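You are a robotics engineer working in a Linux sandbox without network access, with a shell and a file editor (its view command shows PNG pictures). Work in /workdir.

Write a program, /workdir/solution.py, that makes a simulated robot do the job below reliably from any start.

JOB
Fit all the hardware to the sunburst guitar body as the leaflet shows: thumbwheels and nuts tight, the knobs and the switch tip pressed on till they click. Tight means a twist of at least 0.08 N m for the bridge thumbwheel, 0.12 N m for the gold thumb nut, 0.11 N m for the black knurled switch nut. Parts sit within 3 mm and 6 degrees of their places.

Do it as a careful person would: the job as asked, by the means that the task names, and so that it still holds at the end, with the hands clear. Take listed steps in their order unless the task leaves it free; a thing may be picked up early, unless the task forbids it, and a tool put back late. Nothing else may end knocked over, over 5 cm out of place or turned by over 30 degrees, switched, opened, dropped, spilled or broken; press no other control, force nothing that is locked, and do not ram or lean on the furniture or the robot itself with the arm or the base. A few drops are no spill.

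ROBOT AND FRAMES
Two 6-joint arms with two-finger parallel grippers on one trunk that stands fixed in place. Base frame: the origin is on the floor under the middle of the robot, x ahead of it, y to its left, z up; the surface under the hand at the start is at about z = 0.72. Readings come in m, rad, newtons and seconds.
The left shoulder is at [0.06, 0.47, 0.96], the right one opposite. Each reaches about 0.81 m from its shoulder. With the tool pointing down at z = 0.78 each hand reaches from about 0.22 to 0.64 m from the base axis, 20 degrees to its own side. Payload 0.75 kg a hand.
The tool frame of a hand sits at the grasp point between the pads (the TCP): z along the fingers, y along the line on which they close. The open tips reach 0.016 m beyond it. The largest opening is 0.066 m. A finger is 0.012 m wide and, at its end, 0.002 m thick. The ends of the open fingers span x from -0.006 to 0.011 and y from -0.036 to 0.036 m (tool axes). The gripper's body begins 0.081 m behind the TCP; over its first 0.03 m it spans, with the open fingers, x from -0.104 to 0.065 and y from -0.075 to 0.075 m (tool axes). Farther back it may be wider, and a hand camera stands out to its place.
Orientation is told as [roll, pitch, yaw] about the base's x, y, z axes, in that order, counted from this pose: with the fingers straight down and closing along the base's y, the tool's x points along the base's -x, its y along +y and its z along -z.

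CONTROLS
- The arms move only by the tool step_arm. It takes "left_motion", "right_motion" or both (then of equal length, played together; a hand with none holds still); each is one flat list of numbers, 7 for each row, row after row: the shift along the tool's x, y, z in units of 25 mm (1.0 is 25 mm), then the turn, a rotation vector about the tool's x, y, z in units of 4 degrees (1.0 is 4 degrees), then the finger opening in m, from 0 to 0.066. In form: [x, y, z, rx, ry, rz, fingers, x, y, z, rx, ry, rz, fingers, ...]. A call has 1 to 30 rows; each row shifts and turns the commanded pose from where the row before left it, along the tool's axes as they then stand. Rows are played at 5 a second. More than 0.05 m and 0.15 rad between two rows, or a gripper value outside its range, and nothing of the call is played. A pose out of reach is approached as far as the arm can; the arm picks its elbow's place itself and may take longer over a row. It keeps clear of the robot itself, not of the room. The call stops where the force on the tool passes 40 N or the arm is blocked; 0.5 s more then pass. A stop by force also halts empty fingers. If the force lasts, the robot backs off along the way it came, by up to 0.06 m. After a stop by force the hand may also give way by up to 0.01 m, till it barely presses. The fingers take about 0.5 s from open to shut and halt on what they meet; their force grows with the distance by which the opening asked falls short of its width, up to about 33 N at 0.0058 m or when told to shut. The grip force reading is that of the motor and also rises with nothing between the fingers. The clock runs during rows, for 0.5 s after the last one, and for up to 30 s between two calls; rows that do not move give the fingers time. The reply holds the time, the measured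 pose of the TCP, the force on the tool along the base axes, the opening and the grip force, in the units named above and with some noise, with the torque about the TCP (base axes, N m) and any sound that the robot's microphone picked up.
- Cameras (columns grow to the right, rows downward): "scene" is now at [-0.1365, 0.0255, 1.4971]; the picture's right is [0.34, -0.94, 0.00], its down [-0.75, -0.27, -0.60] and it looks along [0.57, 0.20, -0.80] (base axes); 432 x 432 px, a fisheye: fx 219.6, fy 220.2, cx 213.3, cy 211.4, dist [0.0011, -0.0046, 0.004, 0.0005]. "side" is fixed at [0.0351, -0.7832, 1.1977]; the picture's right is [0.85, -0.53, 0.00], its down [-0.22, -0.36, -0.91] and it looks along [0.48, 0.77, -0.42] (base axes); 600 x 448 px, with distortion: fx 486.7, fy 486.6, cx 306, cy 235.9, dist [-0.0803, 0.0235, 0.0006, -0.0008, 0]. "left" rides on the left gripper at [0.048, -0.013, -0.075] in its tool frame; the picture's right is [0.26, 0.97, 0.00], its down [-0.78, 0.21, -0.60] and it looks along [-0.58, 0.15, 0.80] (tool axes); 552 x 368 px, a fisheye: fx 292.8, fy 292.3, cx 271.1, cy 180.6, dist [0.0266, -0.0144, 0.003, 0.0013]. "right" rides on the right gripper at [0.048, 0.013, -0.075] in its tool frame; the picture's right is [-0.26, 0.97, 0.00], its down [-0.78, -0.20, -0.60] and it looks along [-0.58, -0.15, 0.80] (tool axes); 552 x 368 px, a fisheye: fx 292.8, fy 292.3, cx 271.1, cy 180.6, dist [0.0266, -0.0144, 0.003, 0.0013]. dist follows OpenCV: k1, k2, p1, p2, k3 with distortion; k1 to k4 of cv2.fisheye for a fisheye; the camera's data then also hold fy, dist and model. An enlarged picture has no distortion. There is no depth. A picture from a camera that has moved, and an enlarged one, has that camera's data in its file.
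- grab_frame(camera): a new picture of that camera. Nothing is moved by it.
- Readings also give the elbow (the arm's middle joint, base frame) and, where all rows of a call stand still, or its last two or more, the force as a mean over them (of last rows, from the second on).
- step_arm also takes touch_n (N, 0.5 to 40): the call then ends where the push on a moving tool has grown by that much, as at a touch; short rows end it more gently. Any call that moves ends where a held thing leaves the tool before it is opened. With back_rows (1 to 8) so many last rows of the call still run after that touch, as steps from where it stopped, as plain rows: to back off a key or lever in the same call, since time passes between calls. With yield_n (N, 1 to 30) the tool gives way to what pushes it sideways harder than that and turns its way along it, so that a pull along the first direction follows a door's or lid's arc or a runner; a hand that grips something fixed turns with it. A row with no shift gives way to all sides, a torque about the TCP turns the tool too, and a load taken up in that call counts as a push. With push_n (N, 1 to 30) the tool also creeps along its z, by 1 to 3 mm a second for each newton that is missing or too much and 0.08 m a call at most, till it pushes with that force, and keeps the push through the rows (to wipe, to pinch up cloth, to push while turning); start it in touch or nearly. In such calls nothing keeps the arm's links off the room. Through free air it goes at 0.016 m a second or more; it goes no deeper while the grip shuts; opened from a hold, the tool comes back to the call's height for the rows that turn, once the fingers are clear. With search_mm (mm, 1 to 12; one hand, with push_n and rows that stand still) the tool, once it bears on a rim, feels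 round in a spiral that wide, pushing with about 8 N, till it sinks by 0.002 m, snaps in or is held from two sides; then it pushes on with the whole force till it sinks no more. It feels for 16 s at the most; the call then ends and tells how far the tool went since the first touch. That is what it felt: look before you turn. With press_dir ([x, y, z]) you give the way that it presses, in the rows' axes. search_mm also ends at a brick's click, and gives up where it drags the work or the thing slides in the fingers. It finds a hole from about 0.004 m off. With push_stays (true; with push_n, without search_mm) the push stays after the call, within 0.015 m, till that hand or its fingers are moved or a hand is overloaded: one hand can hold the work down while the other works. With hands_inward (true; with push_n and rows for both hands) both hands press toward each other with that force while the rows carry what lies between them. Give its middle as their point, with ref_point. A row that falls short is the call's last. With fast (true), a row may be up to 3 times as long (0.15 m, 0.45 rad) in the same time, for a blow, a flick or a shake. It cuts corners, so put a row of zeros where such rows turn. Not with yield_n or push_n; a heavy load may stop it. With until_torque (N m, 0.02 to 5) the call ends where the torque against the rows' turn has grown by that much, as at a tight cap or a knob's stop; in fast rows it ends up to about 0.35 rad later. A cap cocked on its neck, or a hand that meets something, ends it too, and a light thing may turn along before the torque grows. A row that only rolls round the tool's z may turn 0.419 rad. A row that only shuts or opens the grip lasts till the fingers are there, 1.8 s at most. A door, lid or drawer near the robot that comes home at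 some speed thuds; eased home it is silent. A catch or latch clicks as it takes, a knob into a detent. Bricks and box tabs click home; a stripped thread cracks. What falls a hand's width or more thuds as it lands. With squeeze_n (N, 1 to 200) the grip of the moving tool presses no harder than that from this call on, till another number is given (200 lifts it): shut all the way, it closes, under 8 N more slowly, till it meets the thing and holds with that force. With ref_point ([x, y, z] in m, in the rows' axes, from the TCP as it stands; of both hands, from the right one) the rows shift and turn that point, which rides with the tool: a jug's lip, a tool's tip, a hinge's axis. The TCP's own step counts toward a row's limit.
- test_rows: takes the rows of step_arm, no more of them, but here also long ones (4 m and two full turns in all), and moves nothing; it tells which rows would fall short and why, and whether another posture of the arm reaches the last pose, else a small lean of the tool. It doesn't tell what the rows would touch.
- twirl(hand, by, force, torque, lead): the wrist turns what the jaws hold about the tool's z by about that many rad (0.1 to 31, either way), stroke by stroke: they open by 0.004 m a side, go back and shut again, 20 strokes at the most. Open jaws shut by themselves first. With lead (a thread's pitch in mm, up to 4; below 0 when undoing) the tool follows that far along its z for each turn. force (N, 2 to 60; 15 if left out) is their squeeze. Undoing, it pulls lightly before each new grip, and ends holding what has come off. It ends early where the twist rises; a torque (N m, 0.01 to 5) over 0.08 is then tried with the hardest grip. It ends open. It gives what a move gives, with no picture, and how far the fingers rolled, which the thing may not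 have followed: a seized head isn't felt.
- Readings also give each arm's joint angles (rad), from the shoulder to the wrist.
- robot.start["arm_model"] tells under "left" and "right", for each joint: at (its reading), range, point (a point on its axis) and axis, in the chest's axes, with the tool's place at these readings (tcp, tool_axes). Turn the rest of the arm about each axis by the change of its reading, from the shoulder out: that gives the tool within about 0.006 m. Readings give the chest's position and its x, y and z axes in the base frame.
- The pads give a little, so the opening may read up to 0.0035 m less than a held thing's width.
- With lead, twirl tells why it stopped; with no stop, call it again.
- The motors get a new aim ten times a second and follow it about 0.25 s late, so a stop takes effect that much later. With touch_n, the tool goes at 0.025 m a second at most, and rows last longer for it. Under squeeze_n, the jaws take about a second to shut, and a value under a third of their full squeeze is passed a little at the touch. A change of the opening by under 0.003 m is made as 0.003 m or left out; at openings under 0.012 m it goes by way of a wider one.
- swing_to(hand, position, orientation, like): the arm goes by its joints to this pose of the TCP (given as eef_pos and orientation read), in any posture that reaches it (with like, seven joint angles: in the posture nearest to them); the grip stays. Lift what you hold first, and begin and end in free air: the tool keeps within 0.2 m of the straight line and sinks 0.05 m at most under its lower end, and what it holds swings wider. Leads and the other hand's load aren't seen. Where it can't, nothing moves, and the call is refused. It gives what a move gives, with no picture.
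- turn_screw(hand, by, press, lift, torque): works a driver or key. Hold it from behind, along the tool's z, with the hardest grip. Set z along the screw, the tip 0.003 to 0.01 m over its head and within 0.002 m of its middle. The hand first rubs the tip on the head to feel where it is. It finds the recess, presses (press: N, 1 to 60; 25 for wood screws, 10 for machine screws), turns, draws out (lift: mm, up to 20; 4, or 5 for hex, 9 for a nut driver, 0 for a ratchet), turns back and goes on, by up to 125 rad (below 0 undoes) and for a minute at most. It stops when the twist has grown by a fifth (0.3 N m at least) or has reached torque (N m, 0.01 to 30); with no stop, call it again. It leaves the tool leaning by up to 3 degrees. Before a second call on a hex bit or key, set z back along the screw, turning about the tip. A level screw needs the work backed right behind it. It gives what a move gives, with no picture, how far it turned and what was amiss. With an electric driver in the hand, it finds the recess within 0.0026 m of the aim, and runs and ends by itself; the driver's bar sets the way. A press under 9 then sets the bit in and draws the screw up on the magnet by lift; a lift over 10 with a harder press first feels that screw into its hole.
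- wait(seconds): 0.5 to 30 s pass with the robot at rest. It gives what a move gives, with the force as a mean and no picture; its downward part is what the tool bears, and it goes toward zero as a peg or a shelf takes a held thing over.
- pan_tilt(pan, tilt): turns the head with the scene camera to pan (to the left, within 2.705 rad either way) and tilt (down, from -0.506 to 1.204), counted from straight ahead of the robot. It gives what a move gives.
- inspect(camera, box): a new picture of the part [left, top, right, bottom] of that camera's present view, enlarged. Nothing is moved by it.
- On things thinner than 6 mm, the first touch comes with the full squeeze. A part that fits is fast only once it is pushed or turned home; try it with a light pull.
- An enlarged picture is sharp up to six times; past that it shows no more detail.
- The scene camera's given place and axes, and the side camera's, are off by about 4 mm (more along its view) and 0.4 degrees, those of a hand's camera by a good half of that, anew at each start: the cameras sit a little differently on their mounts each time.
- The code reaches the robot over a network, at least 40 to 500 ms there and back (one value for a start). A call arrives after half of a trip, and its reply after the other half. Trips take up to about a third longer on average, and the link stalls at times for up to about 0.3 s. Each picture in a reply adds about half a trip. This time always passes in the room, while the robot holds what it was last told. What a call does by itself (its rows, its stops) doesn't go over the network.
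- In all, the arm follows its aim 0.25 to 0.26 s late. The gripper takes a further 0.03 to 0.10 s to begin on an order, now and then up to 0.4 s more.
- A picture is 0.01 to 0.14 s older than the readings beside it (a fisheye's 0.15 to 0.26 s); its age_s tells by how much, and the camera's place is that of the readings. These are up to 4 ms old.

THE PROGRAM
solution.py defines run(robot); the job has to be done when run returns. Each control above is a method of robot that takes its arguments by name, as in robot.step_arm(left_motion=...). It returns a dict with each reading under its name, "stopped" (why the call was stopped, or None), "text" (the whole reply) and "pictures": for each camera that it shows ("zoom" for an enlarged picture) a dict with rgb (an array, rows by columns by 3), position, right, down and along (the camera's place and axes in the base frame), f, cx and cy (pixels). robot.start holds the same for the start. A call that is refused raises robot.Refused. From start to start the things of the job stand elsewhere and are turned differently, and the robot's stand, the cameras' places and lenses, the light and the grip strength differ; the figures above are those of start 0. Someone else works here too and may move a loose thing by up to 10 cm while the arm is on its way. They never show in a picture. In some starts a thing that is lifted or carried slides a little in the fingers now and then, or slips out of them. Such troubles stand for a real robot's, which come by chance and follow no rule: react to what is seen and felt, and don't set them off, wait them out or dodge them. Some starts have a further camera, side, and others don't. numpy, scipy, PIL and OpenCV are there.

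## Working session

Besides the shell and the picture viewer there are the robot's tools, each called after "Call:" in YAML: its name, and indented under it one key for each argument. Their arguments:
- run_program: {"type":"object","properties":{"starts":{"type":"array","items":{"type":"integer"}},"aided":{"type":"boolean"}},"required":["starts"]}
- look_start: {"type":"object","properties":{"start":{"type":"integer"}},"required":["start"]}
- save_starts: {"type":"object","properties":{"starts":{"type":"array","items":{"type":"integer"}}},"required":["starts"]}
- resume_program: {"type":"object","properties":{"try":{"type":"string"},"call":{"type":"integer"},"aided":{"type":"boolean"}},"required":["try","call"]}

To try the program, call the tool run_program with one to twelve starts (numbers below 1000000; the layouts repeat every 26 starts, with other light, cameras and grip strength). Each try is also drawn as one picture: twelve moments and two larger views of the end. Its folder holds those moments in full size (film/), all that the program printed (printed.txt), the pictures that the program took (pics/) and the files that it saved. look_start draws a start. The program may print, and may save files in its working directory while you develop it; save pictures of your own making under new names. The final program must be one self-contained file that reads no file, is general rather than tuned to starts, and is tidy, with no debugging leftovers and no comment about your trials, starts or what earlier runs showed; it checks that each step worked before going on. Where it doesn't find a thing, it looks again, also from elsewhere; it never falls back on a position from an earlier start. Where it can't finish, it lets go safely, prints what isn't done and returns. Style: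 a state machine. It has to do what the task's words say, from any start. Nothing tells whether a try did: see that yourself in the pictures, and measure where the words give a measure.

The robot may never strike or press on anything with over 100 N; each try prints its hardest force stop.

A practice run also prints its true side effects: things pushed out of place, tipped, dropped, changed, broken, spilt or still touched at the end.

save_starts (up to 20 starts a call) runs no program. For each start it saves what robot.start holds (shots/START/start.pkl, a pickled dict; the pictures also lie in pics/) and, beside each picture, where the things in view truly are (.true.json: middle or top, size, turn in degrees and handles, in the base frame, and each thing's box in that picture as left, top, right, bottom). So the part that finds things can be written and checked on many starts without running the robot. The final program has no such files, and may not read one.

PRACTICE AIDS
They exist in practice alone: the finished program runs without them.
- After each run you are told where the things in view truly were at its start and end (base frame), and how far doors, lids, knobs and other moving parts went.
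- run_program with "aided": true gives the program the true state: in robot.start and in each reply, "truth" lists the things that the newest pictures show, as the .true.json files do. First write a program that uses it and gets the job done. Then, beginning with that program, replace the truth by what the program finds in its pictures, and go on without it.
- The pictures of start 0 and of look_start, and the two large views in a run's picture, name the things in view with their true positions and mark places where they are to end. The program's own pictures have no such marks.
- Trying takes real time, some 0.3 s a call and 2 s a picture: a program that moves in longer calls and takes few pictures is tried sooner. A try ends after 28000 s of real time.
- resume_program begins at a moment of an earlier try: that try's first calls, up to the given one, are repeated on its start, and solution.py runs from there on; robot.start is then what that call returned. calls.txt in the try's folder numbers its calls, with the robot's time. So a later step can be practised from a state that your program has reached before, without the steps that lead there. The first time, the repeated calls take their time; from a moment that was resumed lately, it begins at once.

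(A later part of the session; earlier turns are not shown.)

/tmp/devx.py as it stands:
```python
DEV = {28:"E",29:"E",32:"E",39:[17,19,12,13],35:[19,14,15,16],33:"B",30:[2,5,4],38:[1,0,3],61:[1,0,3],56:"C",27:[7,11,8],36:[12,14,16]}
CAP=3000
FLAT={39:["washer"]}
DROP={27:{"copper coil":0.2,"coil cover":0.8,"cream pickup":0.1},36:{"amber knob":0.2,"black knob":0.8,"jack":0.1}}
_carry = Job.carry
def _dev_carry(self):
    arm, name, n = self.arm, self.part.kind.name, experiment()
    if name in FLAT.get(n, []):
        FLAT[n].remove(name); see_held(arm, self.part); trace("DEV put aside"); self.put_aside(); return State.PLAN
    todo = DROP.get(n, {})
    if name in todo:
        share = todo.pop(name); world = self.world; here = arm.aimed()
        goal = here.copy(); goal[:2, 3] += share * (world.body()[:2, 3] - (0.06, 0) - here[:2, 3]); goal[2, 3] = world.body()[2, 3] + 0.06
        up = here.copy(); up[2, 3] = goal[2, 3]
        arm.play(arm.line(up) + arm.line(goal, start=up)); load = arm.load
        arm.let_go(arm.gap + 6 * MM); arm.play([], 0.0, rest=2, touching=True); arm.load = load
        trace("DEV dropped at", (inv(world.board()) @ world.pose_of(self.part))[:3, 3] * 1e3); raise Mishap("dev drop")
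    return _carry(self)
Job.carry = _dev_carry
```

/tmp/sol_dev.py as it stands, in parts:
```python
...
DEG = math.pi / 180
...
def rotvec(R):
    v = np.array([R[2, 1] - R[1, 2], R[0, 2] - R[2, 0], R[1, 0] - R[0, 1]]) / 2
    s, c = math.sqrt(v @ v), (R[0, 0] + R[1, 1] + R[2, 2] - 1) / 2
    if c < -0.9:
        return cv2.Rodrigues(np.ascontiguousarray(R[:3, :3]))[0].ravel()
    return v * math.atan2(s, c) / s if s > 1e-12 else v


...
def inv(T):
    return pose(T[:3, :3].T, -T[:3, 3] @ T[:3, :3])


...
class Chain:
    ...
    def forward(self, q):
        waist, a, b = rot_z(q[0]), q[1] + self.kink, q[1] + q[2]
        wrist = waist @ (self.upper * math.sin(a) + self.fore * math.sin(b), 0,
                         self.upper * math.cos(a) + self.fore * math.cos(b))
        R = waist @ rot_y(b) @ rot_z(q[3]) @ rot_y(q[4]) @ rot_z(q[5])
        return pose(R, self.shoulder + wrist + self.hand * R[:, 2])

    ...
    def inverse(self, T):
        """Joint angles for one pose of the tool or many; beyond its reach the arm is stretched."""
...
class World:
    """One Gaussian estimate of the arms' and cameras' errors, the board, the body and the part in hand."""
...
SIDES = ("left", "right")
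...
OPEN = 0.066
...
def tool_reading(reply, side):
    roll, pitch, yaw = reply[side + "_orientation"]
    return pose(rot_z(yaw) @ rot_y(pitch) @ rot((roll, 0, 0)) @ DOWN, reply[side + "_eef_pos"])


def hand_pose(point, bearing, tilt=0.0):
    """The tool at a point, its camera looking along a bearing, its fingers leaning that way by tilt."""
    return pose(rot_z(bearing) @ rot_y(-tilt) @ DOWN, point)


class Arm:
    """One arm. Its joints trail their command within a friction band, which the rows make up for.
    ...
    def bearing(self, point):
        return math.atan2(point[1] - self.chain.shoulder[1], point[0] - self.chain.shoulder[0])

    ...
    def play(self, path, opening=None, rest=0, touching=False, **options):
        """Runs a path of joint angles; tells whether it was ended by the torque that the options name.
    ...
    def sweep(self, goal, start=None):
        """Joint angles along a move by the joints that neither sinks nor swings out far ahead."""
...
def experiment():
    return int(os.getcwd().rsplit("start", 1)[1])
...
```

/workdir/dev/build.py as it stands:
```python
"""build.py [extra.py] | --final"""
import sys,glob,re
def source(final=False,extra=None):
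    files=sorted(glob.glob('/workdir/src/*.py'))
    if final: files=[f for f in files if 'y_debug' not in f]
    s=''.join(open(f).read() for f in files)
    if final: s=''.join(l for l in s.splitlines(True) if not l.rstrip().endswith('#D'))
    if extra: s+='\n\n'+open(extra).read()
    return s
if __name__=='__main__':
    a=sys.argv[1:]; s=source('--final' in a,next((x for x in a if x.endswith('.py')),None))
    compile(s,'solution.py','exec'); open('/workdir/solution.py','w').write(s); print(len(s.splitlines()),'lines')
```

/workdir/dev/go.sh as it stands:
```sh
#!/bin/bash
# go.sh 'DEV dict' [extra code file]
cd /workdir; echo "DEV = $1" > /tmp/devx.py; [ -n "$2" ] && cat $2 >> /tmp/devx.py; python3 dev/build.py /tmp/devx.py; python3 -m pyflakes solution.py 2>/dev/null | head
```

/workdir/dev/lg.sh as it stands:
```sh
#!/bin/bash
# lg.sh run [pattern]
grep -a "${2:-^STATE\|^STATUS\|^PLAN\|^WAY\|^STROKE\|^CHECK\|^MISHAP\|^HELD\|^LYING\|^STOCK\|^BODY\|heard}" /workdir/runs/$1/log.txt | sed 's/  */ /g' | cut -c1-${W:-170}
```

```bash
cd /workdir; grep -a -v "picture\|update" runs/019_start29/log.txt | sed 's/  */ /g' | grep -a -A4000 "STATE REGRIP switch nut" | grep -a "until_torque\|^STROKE\|^PLAN" | sed "s/{'until.*//; s/grip.*stopped.*/STOP/; s/grip.*//" | paste - - | cut -c1-190 | head -42
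```

```text
PLAN switch nut left from body [ 86.2 -90.7 8. ] lean 0.797 cost 13.9 16.6 tilt 40 exact True skew 0 gap 24.3 arc 66	L t 299 rows 9 touch [ 0.1 -1.7 3.3 -5.9 -1.6 0.5] F [-11. 7.8 3.9] Mz 0.
STROKE turned 66.1 stiff False z 7.72 [-0.1 -0. ] idle 1.35 q 0.764	L t 308 rows 9 touch [-0.6 -2.3 0.8 -7.3 -5.4 -4.4] F [-10.6 7.4 3.2] Mz 0.05 gap 15.5 
STROKE turned 66.3 stiff False z 7.54 [-0.1 -0. ] idle 2.71 q 0.764	L t 317 rows 9 touch [-1.8 -2.2 0.8 -5.8 -2.6 -4.2] F [-11.4 6. 3.3] Mz 0.06 gap 15.7 
STROKE turned 66.2 stiff False z 7.33 [-0.2 -0.1] idle 0 q 0.688	L t 326 rows 9 touch [-1. -2.6 0.5 -3.4 -5. -5.7] F [-8.2 3.5 0.8] Mz 0.15 gap 16 
STROKE turned 66.5 stiff False z 7.14 [-0.2 -0.1] idle 1.36 q 0.688	L t 335 rows 9 touch [-1.7 -4.1 2. -6.4 -8.1 -1.8] F [-11.7 6.4 3.7] Mz 0.10 gap 15.8 
STROKE turned 66.1 stiff True z 6.93 [-0.3 -0.1] idle 0 q 0.679	L t 344 rows 7 touch [-1.4 -2.1 0.3 3.6 -2.1 0.7] F [-5.7 2.3 -0.4] Mz 0.06 gap 15.7 
STROKE turned 48.1 stiff False z 6.79 [-0.3 -0.1] idle 1.04 q 0.679	L t 351 rows 9 touch [ -3.1 -5.5 1.3 -12.5 -11.9 -8.2] F [-6.4 2.5 2.3] Mz 0.08 gap 15.5 
STROKE turned 66.5 stiff True z 6.59 [0. 0.] idle 2.4 q 0.149	L t 359 rows 7 touch [-3.3 -0.6 -1.6 6.1 2. -8.2] F [-7.2 4.3 0.2] Mz 0.03 gap 15.7 
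STROKE turned 48.8 stiff True z 6.46 [-0. -0.] idle 0 q 0.193	L t 368 rows 7 touch [ 0. -1.7 2. -0.2 -4.2 -7.5] F [-4.5 3.1 0.7] Mz 0.05 gap 15.5 
STROKE turned 48.8 stiff True z 6.32 [0. 0.] idle 1.05 q 0.167	L t 377 rows 7 touch [-1.3 -1.4 -1.5 2.4 -1. -8.9] F [-9.2 5.1 0.4] Mz 0.07 gap 16 
STROKE turned 48.8 stiff True z 6.19 [-0. -0.] idle 2.1 q 0.221	L t 386 rows 7 touch [ 0.6 -0.5 0.8 -1.1 -5.4 -6.5] F [-7. 4.6 1.7] Mz 0.01 gap 15.7 
STROKE turned 48.8 stiff True z 6.05 [0. 0.] idle 0 q 0.206	L t 394 rows 7 touch [-0.1 -1.2 -0.3 2.3 -5.9 -9.1] F [-6.1 2.9 0.2] Mz 0.04 gap 15.7 
STROKE turned 48.8 stiff True z 5.92 [0. 0.] idle 1.05 q 0.229	L t 403 rows 7 touch [ -0.5 -1.6 0.5 1.4 -10.4 -7.1] F [-6.6 3.8 1.3] Mz 0.06 gap 15.5 
STROKE turned 48.8 stiff True z 5.78 [0. 0.] idle 2.1 q 0.205	L t 411 rows 7 touch [ -1.4 -1. -0.8 -3.8 -2. -10.8] F [-6.3 4. 0.3] Mz 0.02 gap 16 
STROKE turned 48.9 stiff True z 5.65 [-0. -0.] idle 0 q 0.234	L t 419 rows 7 touch [ 0.3 -0.7 0.4 3.2 -8.1 0.3] F [-7.8 5.1 1.3] Mz 0.06 gap 15.7 
STROKE turned 48.4 stiff True z 5.51 [0. 0.] idle 1.04 q 0.2	L t 427 rows 7 touch [ 0.1 -1. -1. 2. -1.5 -5.8] F [-7.7 6.2 1.3] Mz 0.07 gap 15.7 
STROKE turned 48.7 stiff False z 5.38 [0. 0.] idle 2.09 q 0.2	L t 436 rows 9 touch [ -4.3 -4.6 0.6 -5. 4.1 -12.6] F [-11.5 6.9 1.9] Mz 0.08 gap 15.4 
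STROKE turned 66.7 stiff True z 5.19 [-0. -0.] idle 0 q 0.269	L t 444 rows 7 touch [ 0.7 -1.3 2.3 -10.1 -13.4 2.2] F [-3.5 1.4 0.4] Mz 0.07 gap 15.4 
STROKE turned 48.3 stiff True z 5.09 [-0.9 -0.2] idle 1.04 q 0.759	L t 453 rows 7 touch [-3.2 -2. -0.7 3. 3.3 -6.5] F [-4.5 1.5 0.7] Mz 0.05 gap 15.7 
STROKE turned 48.5 stiff True z 4.92 [0.1 0. ] idle 2.09 q 0.245	L t 461 rows 7 touch [-0.5 -0.9 0.1 6.7 -3.3 -6.3] F [-4.4 2.2 0.3] Mz 0.02 gap 15.8 
STROKE turned 48.8 stiff True z 4.79 [-0. -0.] idle 0 q 0.292	L t 469 rows 7 touch [ 0.3 -0.6 -1.2 3.1 -4.1 -5.2] F [-6.9 5.5 0.4] Mz 0.00 gap 15.7 
STROKE turned 48.7 stiff True z 4.28 [-0.7 0.8] idle 0 q 0.734	L t 477 rows 7 touch [ -3. -0.7 -1. 4.9 0.7 -11. ] F [-6.4 4.5 -0.3] Mz 0.07 gap 15.8 
STROKE turned 49 stiff True z 4.13 [ 0.1 -0.3] idle 1.05 q 0.36	L t 486 rows 7 touch [-0.7 -1.2 0.5 0.9 -0.1 -8.5] F [-5.4 3.5 1.1] Mz 0.09 gap 15.7 
STROKE turned 48.9 stiff True z 4.43 [-0.8 -0.2] idle 2.11 q 0.756	L t 494 rows 7 touch [ -2.4 -1.7 -0.1 1.3 -1. -14.8] F [-6.8 4.4 0. ] Mz 0.05 gap 15.8 
STROKE turned 49.1 stiff True z 1.86 [0.7 1.4] idle 0 q 0.552	L t 503 rows 7 touch [-1.8 -1.3 0.7 5.4 -7.5 -7.4] F [-8.1 4.5 2.4] Mz 0.01 gap 16 
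STROKE turned 48.6 stiff True z 4.16 [-0.6 -0.2] idle 1.05 q 0.736	L t 511 rows 7 touch [-2.9 -1.4 -0.6 3.7 -2.8 -5.7] F [-3. 0.9 0.3] Mz 0.07 gap 15.7 
STROKE turned 48.6 stiff True z 1.94 [0.7 1.2] idle 2.1 q 0.584	L t 520 rows 7 touch [-0.5 -2.4 1.7 -0.2 -6.9 -8. ] F [-6.6 4.3 3.2] Mz 0.06 gap 15.8 
STROKE turned 48.8 stiff True z 3.85 [-0.3 -0.1] idle 3.15 q 0.752	L t 529 rows 7 touch [-2.2 -0.6 -0.5 4.8 -1. -9.8] F [-4.6 3. -0.5] Mz -0.01 gap 15.7 
STROKE turned 48.8 stiff True z 3.70 [0. 0.] idle 4.2 q 0.246	L t 537 rows 7 touch [-0. -1.5 2.2 1.4 -2.2 -9.6] F [-9.2 6.6 4.9] Mz 0.05 gap 15.7 
STROKE turned 48.9 stiff True z 3.49 [-0.6 0. ] idle 5.25 q 0.691	L t 544 rows 7 touch [-2. -2.4 1.7 0. -8.6 -7.1] F [-5.4 2.5 1.2] Mz 0.05 gap 16 
STROKE turned 48.6 stiff True z 3.50 [-0.7 1.8] idle 6.3 q 0.753	L t 553 rows 7 touch [ 0.2 -1.7 3.4 -6.8 -8.5 -5.1] F [-4.3 3.8 4. ] Mz 0.01 gap 15.5 
STROKE turned 48.7 stiff True z 3.26 [-0.5 -0.1] idle 7.35 q 0.653	L t 561 rows 7 touch [ -0.5 -2. 1.7 0.1 -11.5 -5.8] F [-3.6 1.6 0.3] Mz 0.08 gap 15.7 
STROKE turned 48.5 stiff True z 3.14 [-0.3 -0.2] idle 8.4 q 0.719	L t 569 rows 7 touch [-3.3 -1.2 1.5 -2.8 -7.8 -3.9] F [-3.7 2. 0.8] Mz 0.04 gap 16 
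STROKE turned 48.3 stiff True z 2.87 [-0.5 -0.1] idle 9.44 q 0.791	L t 577 rows 7 touch [ -0.7 -3.6 4.2 -3.9 -12.2 -7.9] F [-0.9 0.4 0.9] Mz 0.08 gap 15.4 
STROKE turned 48.7 stiff True z 2.90 [-0.8 -0.2] idle 10.5 q 0.667	L t 585 rows 7 touch [ 0.7 -2.6 3.1 -3.2 -13.5 -6.8] F [-5.6 3.1 3.2] Mz 0.08 gap 15.8 
STROKE turned 48.7 stiff True z 2.57 [-0.3 -0.5] idle 11.5 q 0.643	L t 593 rows 7 touch [ -1.3 -1. 1.3 -8. -13.1 -8.2] F [-1.5 -1. 0. ] Mz 0.06 gap 15.7 
STROKE turned 48.7 stiff False z 2.43 [-0.3 -0.5] idle 12.6 q 0.643	L t 602 rows 9 touch [ -2.9 -6. 2.7 -8.6 -10.2 -5.7] F [-7.4 2.9 1.7] Mz 0.10 gap 15.5 
STROKE turned 66.3 stiff True z 2.22 [-0.6 -0.3] idle 13.9 q 0.697	L t 610 rows 7 touch [ 0.2 -3.2 2.5 -8.2 -7. -4.5] F [-3.5 2.1 2.2] Mz 0.04 gap 15.7 
STROKE turned 48.4 stiff True z 2.36 [-0.6 -0.1] idle 15 q 0.69	PLAN switch tip right from board [-145.5 -328.2 4.9] lean 90.6 cost 3.36 11.1 tilt 48 exact True skew 0 gap 22 arc 0
PLAN switch tip right from board [-158.5 -342. 5. ] lean 90 cost 4.15 11.9 tilt 48 exact True skew 0 gap 22 arc 0	PLAN switch tip right from board [-154.7 -338.4 4.8] lean 90 cost 4.16 11.9 
```

```bash
cd /workdir; grep -a -n "picture\|STROKE\|STATE\|update" runs/019_start38/log.txt | sed 's/  */ /g' | grep -a -B22 -A3 "z 3.93" | cut -c1-150; cat dev/v.py
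```

```text
608: update 113 doubt 23.3 part 0.69/1004 by [-1.2 0.7 0.1] [-0.4 0.4 -0. ]
611:picture 114 left 1387 
612: update 114 doubt 10.3 fit 0.74/391 by [ 0.1 0. -0.2] [-0. -0. 0.]
613: update 114 doubt 3.18 part 0.68/1057 by [-0. -0.1 -0.1] [0.1 0.1 0. ]
616:STATE SCREW thumbwheel tries 5 real 1655 cpu 67.6 pic 114
621:picture 115 left 293 
622: update 115 doubt 5.21 fit 0.52/748 body 0.57/359 board 0.42/107 by [ 0.5 0.2 -0.1] [ 0.1 -0. -0.3]
623:picture 116 left 1112 
624: update 116 doubt 1.42 fit 0.68/325 by [0.1 0.1 0.1] [-0. 0. 0.1]
625: update 116 doubt 9.6 part 0.71/848 by [ 0.3 -0.7 -0.4] [-1.4 -0.6 -0. ]
626:STROKE turned 282 stiff False z 4.98 [ 0.3 -0.8] idle 0 q 0.887
633:picture 117 left 293 
634: update 117 doubt 5.42 fit 0.52/766 body 0.56/379 board 0.41/105 by [ 0.4 0.4 -0.1] [ 0.1 0. -0.2]
635:picture 118 left 1092 
636: update 118 doubt 1.38 fit 0.63/338 by [0. 0.1 0.1] [-0. 0. 0.]
637: update 118 doubt 9.67 part 0.68/822 by [ 0.2 -0.7 0.2] [-1.2 -0.8 -0. ]
638:STROKE turned 282 stiff False z 4.47 [ 0.3 -0.8] idle 0 q 0.856
645:picture 119 left 293 
646: update 119 doubt 5.66 fit 0.53/779 body 0.54/324 board 0.41/105 by [-1.1 0.6 0. ] [0.1 0.1 0. ]
647:picture 120 left 1062 
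648: update 120 doubt 1.35 fit 0.52/342 by [0.1 0.1 0.1] [-0. 0. 0.1]
649: update 120 doubt 9.9 part 0.65/796 by [ 0.3 -0.6 0.1] [-1.5 -0.6 -0. ]
650:STROKE turned 274 stiff True z 3.93 [ 0.4 -0.7] idle 0 q 0.825
656:picture 121 left 293 
657: update 121 doubt 4.18 fit 0.54/769 body 0.54/335 board 0.46/98 by [-0.3 0.3 -0.1] [ 0.1 0. -0. ]
658:picture 122 left 1085 
import sys,cv2,glob,numpy as np,pickle
run=sys.argv[1]; ims=[]
raw=len(sys.argv)>3
for n in sys.argv[2].split(','):
    if raw:
        d=pickle.load(open('/workdir/runs/%s/v/%04d.pkl'%(run,int(n)),'rb'))[0]; im=cv2.imdecode(d['png'],1)[...,::-1]
        im=np.ascontiguousarray((255*(im/255.)**.75).astype(np.uint8)); cv2.putText(im,n,(3,14),0,.5,(0,255,255),1)
    else:
        im=cv2.imread(glob.glob('/workdir/runs/%s/o/%04d_*'%(run,int(n)))[0])
    s=500/max(im.shape[:2]); im=cv2.resize(im,None,fx=s,fy=s,interpolation=cv2.INTER_AREA if s<1 else cv2.INTER_CUBIC)
    c=np.zeros((500,500,3),np.uint8); c[:im.shape[0],:im.shape[1]]=im; ims.append(c)
k=min(3,len(ims))
while len(ims)%k: ims.append(np.zeros((500,500,3),np.uint8))
cv2.imwrite('/tmp/m1.png',np.vstack([np.hstack(ims[i:i+k]) for i in range(0,len(ims),k)]))
```

```bash
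cd /workdir; python3 dev/v.py 019_start38 119,120,122; cp /tmp/m1.png /tmp/m2.png; grep -a "picture\|STROKE" runs/019_start29/log.txt | grep -a -B2 "z 6.32\|z 1.86\|z 3.85" | grep -a picture; python3 dev/v.py 019_start33 96,97,98
```

```text
picture 90 left 293 
picture 91 left 1009 
picture 118 left 293 
picture 119 left 975 
picture 124 left 293 
picture 125 left 981 
```

View /tmp/m2.png

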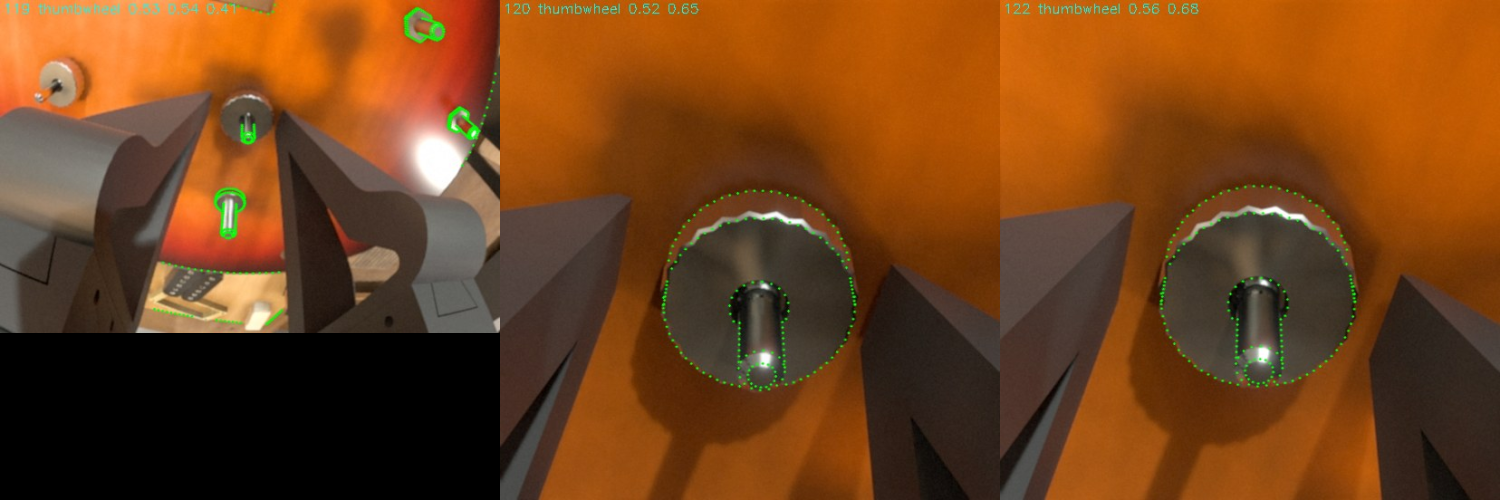

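View /tmp/m1.png

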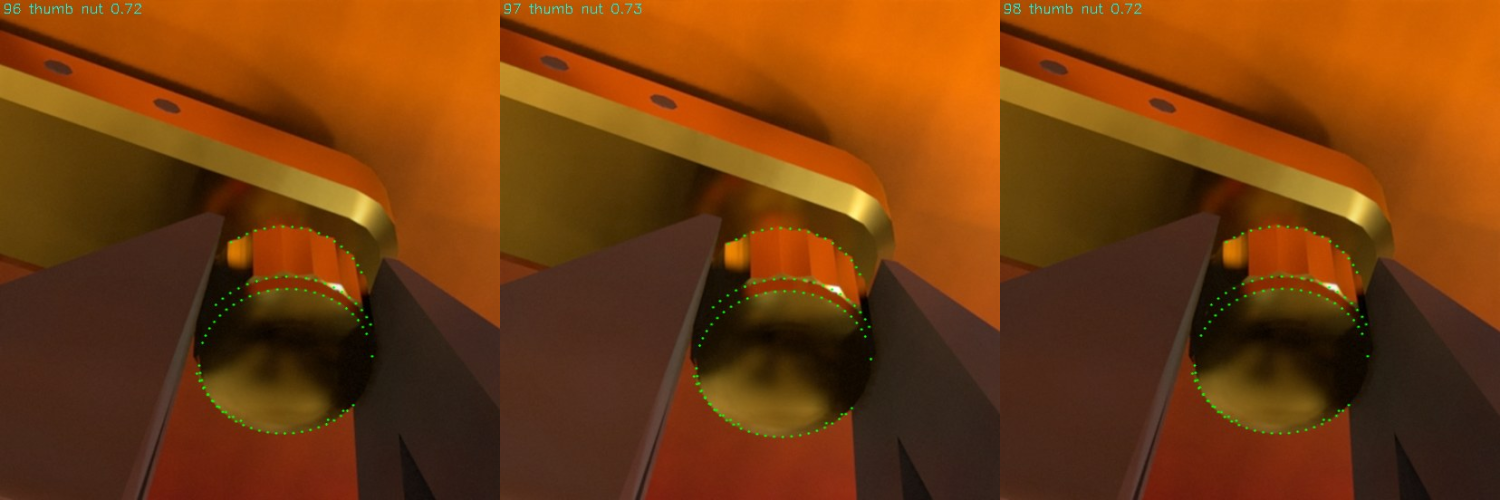

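```bash
cd /workdir; grep -a "picture\|STROKE\|^CHECK\|^STATE" runs/019_start38/log.txt | sed 's/  */ /g' | cut -c1-110 | grep -a -B3 "STROKE.*z 2.30\|z 3.82\|^CHECK" | head -40; sed -n 1,60p dev/lib.py
```

```text
STATE CHECK thumbwheel tries 2 real 666 cpu 56.4 pic 50
picture 51 left 293 
picture 52 left 1101 
CHECK thumbwheel seen True q 0.462 xyz [-0.1 0.4 4.9] axis [0.2 2.2] yaw 6.3 fastened False
--
STROKE turned 15.2 stiff True z 2.29 [-0.3 0.1] idle 0.465 q 0.999
picture 70 left 293 
picture 71 left 1217 
STROKE turned 14.9 stiff True z 2.30 [-0.2 0.1] idle 0.926 q 0.972
STATE CHECK thumbwheel tries 3 real 1114 cpu 59.7 pic 71
picture 72 left 293 
picture 73 left 1233 
CHECK thumbwheel seen True q 0.719 xyz [-0.6 0. 2.8] axis [0.2 0.4] yaw -9.88e-05 fastened True
--
STATE CHECK thumbwheel tries 2 real 1444 cpu 64 pic 92
picture 93 left 293 
picture 94 left 169 
CHECK thumbwheel seen True q 0.75 xyz [-57.9 47. 4.6] axis [ 1.3 -1.8] yaw -78.4 fastened False
--
STATE CHECK thumbwheel tries 4 real 1622 cpu 66.7 pic 109
picture 110 left 293 
picture 111 left 1244 
CHECK thumbwheel seen True q 0.555 xyz [ 1. -0.1 6.4] axis [-0.2 1.3] yaw 89.8 fastened False
--
STROKE turned 3.89 stiff True z 4.05 [ 0.4 -0.8] idle 0.268 q 0.873
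picture 123 left 293 
picture 124 left 1067 
STROKE turned 3.58 stiff True z 3.82 [ 0.3 -0.7] idle 0.53 q 0.841
STATE CHECK thumbwheel tries 5 real 1856 cpu 68.8 pic 124
picture 125 left 293 
picture 126 left 1256 
CHECK thumbwheel seen True q 0.939 xyz [ 0.3 -1.2 5.1] axis [-0.9 1.9] yaw -0.00159 fastened True
--
STATE CHECK bridge tries 2 real 2092 cpu 73.9 pic 155
picture 156 left 293 
picture 157 left 516 
CHECK bridge seen True q 0.769 xyz [-0.4 0.2 8.9] axis [ 0.1 -0.1] yaw -0.0986 fastened False
import sys,os; sys.path.insert(0,'/workdir/dev')
os.environ['OPENBLAS_NUM_THREADS']='1'
import build
open('/tmp/sol_dev.py','w').write(build.source()); exec(compile(build.source(),'/tmp/sol_dev.py','exec'))
import glob
from PIL import Image
_log[0]=sys.stdout
START=pickle.load(open('/workdir/shots/0/start.pkl','rb'))
def sheet(ims,out='/tmp/m1.png',cols=3,w=None):
    if w: ims=[cv2.resize(i,(w,i.shape[0]*w//i.shape[1]),interpolation=cv2.INTER_AREA) for i in ims]
    H=max(i.shape[0] for i in ims); W=max(i.shape[1] for i in ims); M=np.zeros((H*((len(ims)+cols-1)//cols),W*cols,3),np.uint8)
    for k,i in enumerate(ims): M[k//cols*H:k//cols*H+i.shape[0],k%cols*W:k%cols*W+i.shape[1]]=i
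    Image.fromarray(M).save(out)
def load_view(run,n,world=None):
    d,x,cov,mount,balance,parts,tag=pickle.load(open(f'/workdir/runs/{run}/v/{n:04d}.pkl','rb'))
    w=world or World(START); w.x,w.cov,w.mount=x,cov,mount
    v=View.__new__(View); v.__dict__.update(d); v.rgb=cv2.imdecode(d['png'],1); del v.png; v.maps={}; v.tag=tag
    v.smooth=cv2.GaussianBlur(v.rgb.astype(np.float32),(0,0),.8)
    if 'Part' in globals():
        w.parts=[]
        for p in parts:
            q=Part.__new__(Part); q.__dict__.update(p); q.kind=KINDS[p['kind']]; w.parts.append(q)
        w.joints=d.get('all_joints',{}); w.tracked=w.parts[d['tracked']] if d.get('tracked') is not None else None
    return v,w
def tags(run):
    out={}
    for l in open(f'/workdir/runs/{run}/log.txt'):
        if l.startswith('TAG'):
            a=l.replace('[',' ').replace(']',' ').split(); out.setdefault(a[2],[]).append((int(a[1]),np.array(a[3:6],float)*MM))
    return out
def crop(v,w,p,r,size=330,gamma=.75):
    c=carry(inv(w.eye(v)),p); u=v.project(c); k=size/2/(r/c[2]*v.focus[0]); M=np.array([[k,0,size/2-k*u[0]],[0,k,size/2-k*u[1]]])
    return (255*(cv2.warpAffine(v.rgb,M,(size,size),flags=cv2.INTER_CUBIC)/255.)**gamma).astype(np.uint8),M
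```

```bash
cd /workdir; python3 dev/v.py 019_start38 94,111,116,124,126,73; ls runs/019_start38/film
```

```text
00_0s.png
01_21s.png
02_52s.png
03_95s.png
04_152s.png
05_202s.png
06_256s.png
07_324s.png
08_402s.png
09_525s.png
10_653s.png
11_794s.png
```

View /tmp/m1.png

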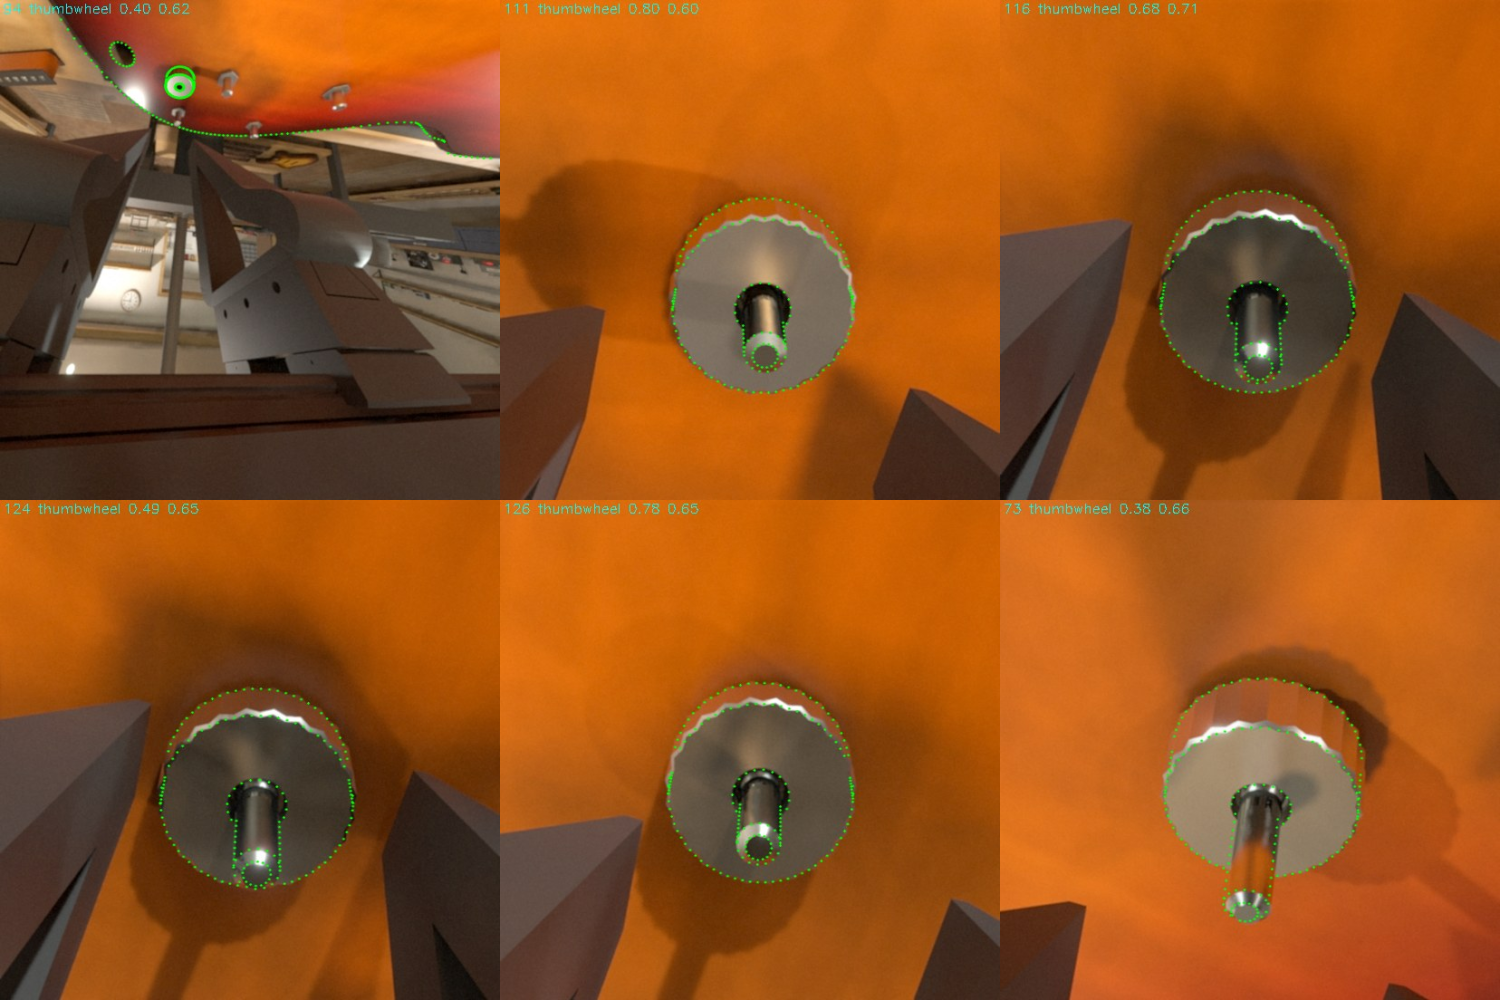

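```bash
cd /workdir; grep -a -v "picture\|update" runs/019_start38/log.txt | sed 's/  */ /g' | grep -a -B17 "xyz \[-57.9" | cut -c1-150; echo; W=160 dev/lg.sh 019_start56 "^PLAN\|^WAY\|^HELD\|^MISHAP\|^LYING" | head -24
```

```text
L t 464 rows 6 miss [ 0.5 2.3 -3.5 6.1 0.5 2. ] F [ 7.7 -6.3 5. ] Mz 0.02 gap 16.7 grip 33 
STATUS xyz [ 0.7 0.8 20.9] axis [-4.9 28.8] yaw -77.9 q 0.919
L t 471 rows 107 touch [-4.6 2.4 -8.8 6.8 15.5 -1. ] F [ 7.1 -6.9 -0.9] Mz 0.02 gap 16.7 grip 33 
L t 478 rows 107 touch [-4.5 1.6 -8.3 -5.3 10.9 -4.7] F [ 6.5 -5.8 -1.9] Mz -0.02 gap 16.7 grip 32.5 
L t 485 rows 107 touch [ -4.5 2.5 -3.4 -11.6 9.2 -4.2] F [-4. 5.5 0.3] Mz -0.09 gap 16.7 grip 33.4 
L t 489 rows 107 touch [ -3.7 1.6 0.3 -10.3 -2.2 -8.3] F [-6.2 7.9 1.1] Mz -0.03 gap 16.7 grip 32.7 
STATUS xyz [-51.2 60. 14.9] axis [-0. 0.2] yaw -78.3 q 0.746
L t 496 rows 29 touch [ -5.4 1.8 -1.9 -13.9 5.4 -7.9] F [-5.6 5.9 -0.7] Mz -0.04 gap 16.7 grip 33 
STATUS xyz [-52.2 59.4 8.7] axis [0.4 0.6] yaw -78.4 q 0.684
L t 503 rows 28 touch [ -5.4 1.8 -0.5 -12.4 3.1 -7.4] F [-2.1 3. 1.4] Mz 0.02 gap 16.7 grip 33.2 
STATUS xyz [-51.7 58.9 3.9] axis [0.2 0.5] yaw -78.4 q 0.77
L t 513 rows 36 touch [ 2.5 8.7 2.9 -12.6 -0.1 22.4] F [-7.7 6.1 2.7] Mz 0.09 gap 16.7 grip 33 {'until_torque': 0.11} 
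L t 515 rows 36 touch [ -4.7 0. 5.5 -28. -4.6 -1.3] F [-2.5 1.6 -0.6] Mz 0.06 gap 16.7 grip 33.1 {'until_torque': 0.11} 
STATE RELEASE thumbwheel tries 2 real 1439 cpu 64 pic 92
L t 516 rows 1 touch [ -4. 0.3 8.3 -29.6 -5.6 -9.3] F [-7.7 5.7 1.7] Mz 0.01 gap 26.6 grip 0 
L t 518 rows 7 miss [ -4.3 0.7 1.6 -19.4 0.4 -6.8] F [ 13. -10.4 -3.1] Mz -0.04 gap 26.6 grip 0 
STATE CHECK thumbwheel tries 2 real 1444 cpu 64 pic 92
CHECK thumbwheel seen True q 0.75 xyz [-57.9 47. 4.6] axis [ 1.3 -1.8] yaw -78.4 fastened False

PLAN black pickup left from board [-40.1 319.8 -0.2] lean 0.333 cost 2.27 19.6 tilt 34 exact False skew -18 gap 55.9 arc 0
LYING black pickup board True 0.58 [-1.6 -0. 0.6 4.6 1.3 2.3]
HELD 37.5 [ -4.8 0.2 2.3 175.1 6.1 277.7] 0.669
WAY board 2.36 22.7 [-150. 354. 0.]
PLAN black pickup left from board [-150. 354. 0.] lean 0 cost 2.37 19.7 tilt 34 exact False skew -18 gap 55.9 arc 0
LYING black pickup board True 0.4 [ 1.5 -1.2 0.9 -1.2 -2.8 2.5]
PLAN black pickup left from board [-149.6 355.4 0.8] lean 0.95 cost 2.28 19.6 tilt 34 exact False skew -18 gap 55.9 arc 0
LYING black pickup board True 0.445 [ 1.1 -2.2 0.3 -9.6 9.5 -2.6]
HELD 37.5 [ -6.4 -0.2 4.2 194.6 2.1 288.9] 0.371
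WAY board 2.36 22.7 [-150. 354. 0.]
PLAN black pickup left from board [-150. 354. 0.] lean 0 cost 2.37 19.7 tilt 34 exact False skew -18 gap 55.9 arc 0
LYING black pickup board True 0.484 [ 1.1 -2. 1.2 0.7 3.3 -2.7]
HELD 37.5 [ -4.7 -0.1 2.4 189.8 3. 283.1] 0.407
WAY board 2.36 22.7 [-150. 354. 0.]
PLAN black pickup left from board [-150. 354. 0.] lean 0 cost 2.37 19.7 tilt 34 exact False skew -18 gap 55.9 arc 0
LYING black pickup board True 0.39 [ 1.6 -2.2 1. -0.6 -3. -0.2]
PLAN black pickup left from board [-149.1 354.6 0.6] lean 0.812 cost 2.28 19.6 tilt 34 exact False skew -18 gap 55.9 arc 0
LYING black pickup board True 0.473 [ 0.8 -2.4 0.4 -9.6 7.1 -4. ]
HELD 37.2 [ -5.6 0.2 4. 176.8 3.5 293.5] 0.426
WAY board 2.33 22.7 [-150. 354. 0.]
PLAN black pickup left from board [-150. 354. 0.] lean 0 cost 2.37 19.7 tilt 34 exact False skew -18 gap 55.9 arc 0
LYING black pickup board True 0.49 [ 0.8 -0.9 1.1 2.5 6.1 5.9]
HELD 37.2 [ -5.1 0.1 3.3 177.3 6. 278.2] 0.368
WAY board 2.37 22.7 [-150. 354. 0.]
```

```bash
cd /workdir; cp -r src /tmp/src_bak4; cat > dev/exp3.py <<'EOF'
def run(robot):
    n = experiment(); world = World(robot.start); arms = [Arm(robot, world, s) for s in SIDES]
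    rng = np.random.default_rng(n); log = []
    spots = [((0.56, 0.10, 0.88), 32), ((0.36, 0.33, 0.87), 0), ((0.45, 0.14, 0.88), 0)]
    for k, arm in enumerate(arms):
        (x, y, z), tilt = spots[(n + k) % 3]; p = np.array([x, y * (1 - 2 * k) * (1 if k == 0 else 1.6 if y < .2 else 1), z])
        arm.play(arm.sweep(hand_pose(p, arm.bearing(p), tilt * DEG)), rest=1)
    cmd = [arm.aim + arm.lag for arm in arms]
    def call(tag, paths):
        args = {}
        for k, arm in enumerate(arms):
            rows = []
            for q in paths[k]:
                step = inv(arm.chain.forward(cmd[k])) @ arm.chain.forward(q); cmd[k] = q
                rows += [*(step[:3, 3] / 0.025), *(rotvec(step) / (4 * DEG)), OPEN]
            args[arm.side + "_motion"] = [round(float(v), 6) for v in rows]
        r = robot.step_arm(**args)
        log.append(dict(tag=tag, t=r["clock"], cmd=np.array(cmd), q=np.array([a.chain.inverse(tool_reading(r, a.side)) for a in arms]),
                        F=np.array([r[a.side + "_contact_force"] for a in arms]), M=np.array([r[a.side + "_moment"] for a in arms]), stop=r["stopped"]))
    def move(tag, d, rows=1, rest=0):
        call(tag, [[cmd[k] + d * 1e-3 * min(1, (i + 1) / rows) for i in range(rows + rest)] for k in (0, 1)])
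    sign = np.array([1, -1, 1, 1, 1, 1]) if n % 2 else np.array([1, -1, -1, 1, -1, 1])
    size = np.array([1, 2, 1.5, 1, 1, 1]) * sign
    move("pre", -20 * size, 4)
    for i in range(24): move("up", size)
    for i in range(2): move("still", 0 * size)
    for i in range(24): move("down", -size)
    move("pre", 20 * size, 4)
    for rows, rest in ((1, 0), (1, 2), (3, 0), (3, 1), (8, 0), (8, 1)):
        for i in range(4):
            move("rev%d_%d" % (rows, rest), (-1) ** (i + 1) * 17 * size, rows, rest)
            if i == 3: move("still", 0 * size)
    for i in range(30):
        move("rand", rng.normal(size=6) * 6 * abs(size) - 0.15 * (cmd[0] - log[0]["cmd"][0]) * 1e3, 2, 1)
    pickle.dump(log, open("data.pkl", "wb"))
EOF
dev/go.sh '{}' dev/exp3.py
```

```text
2532 lines
```

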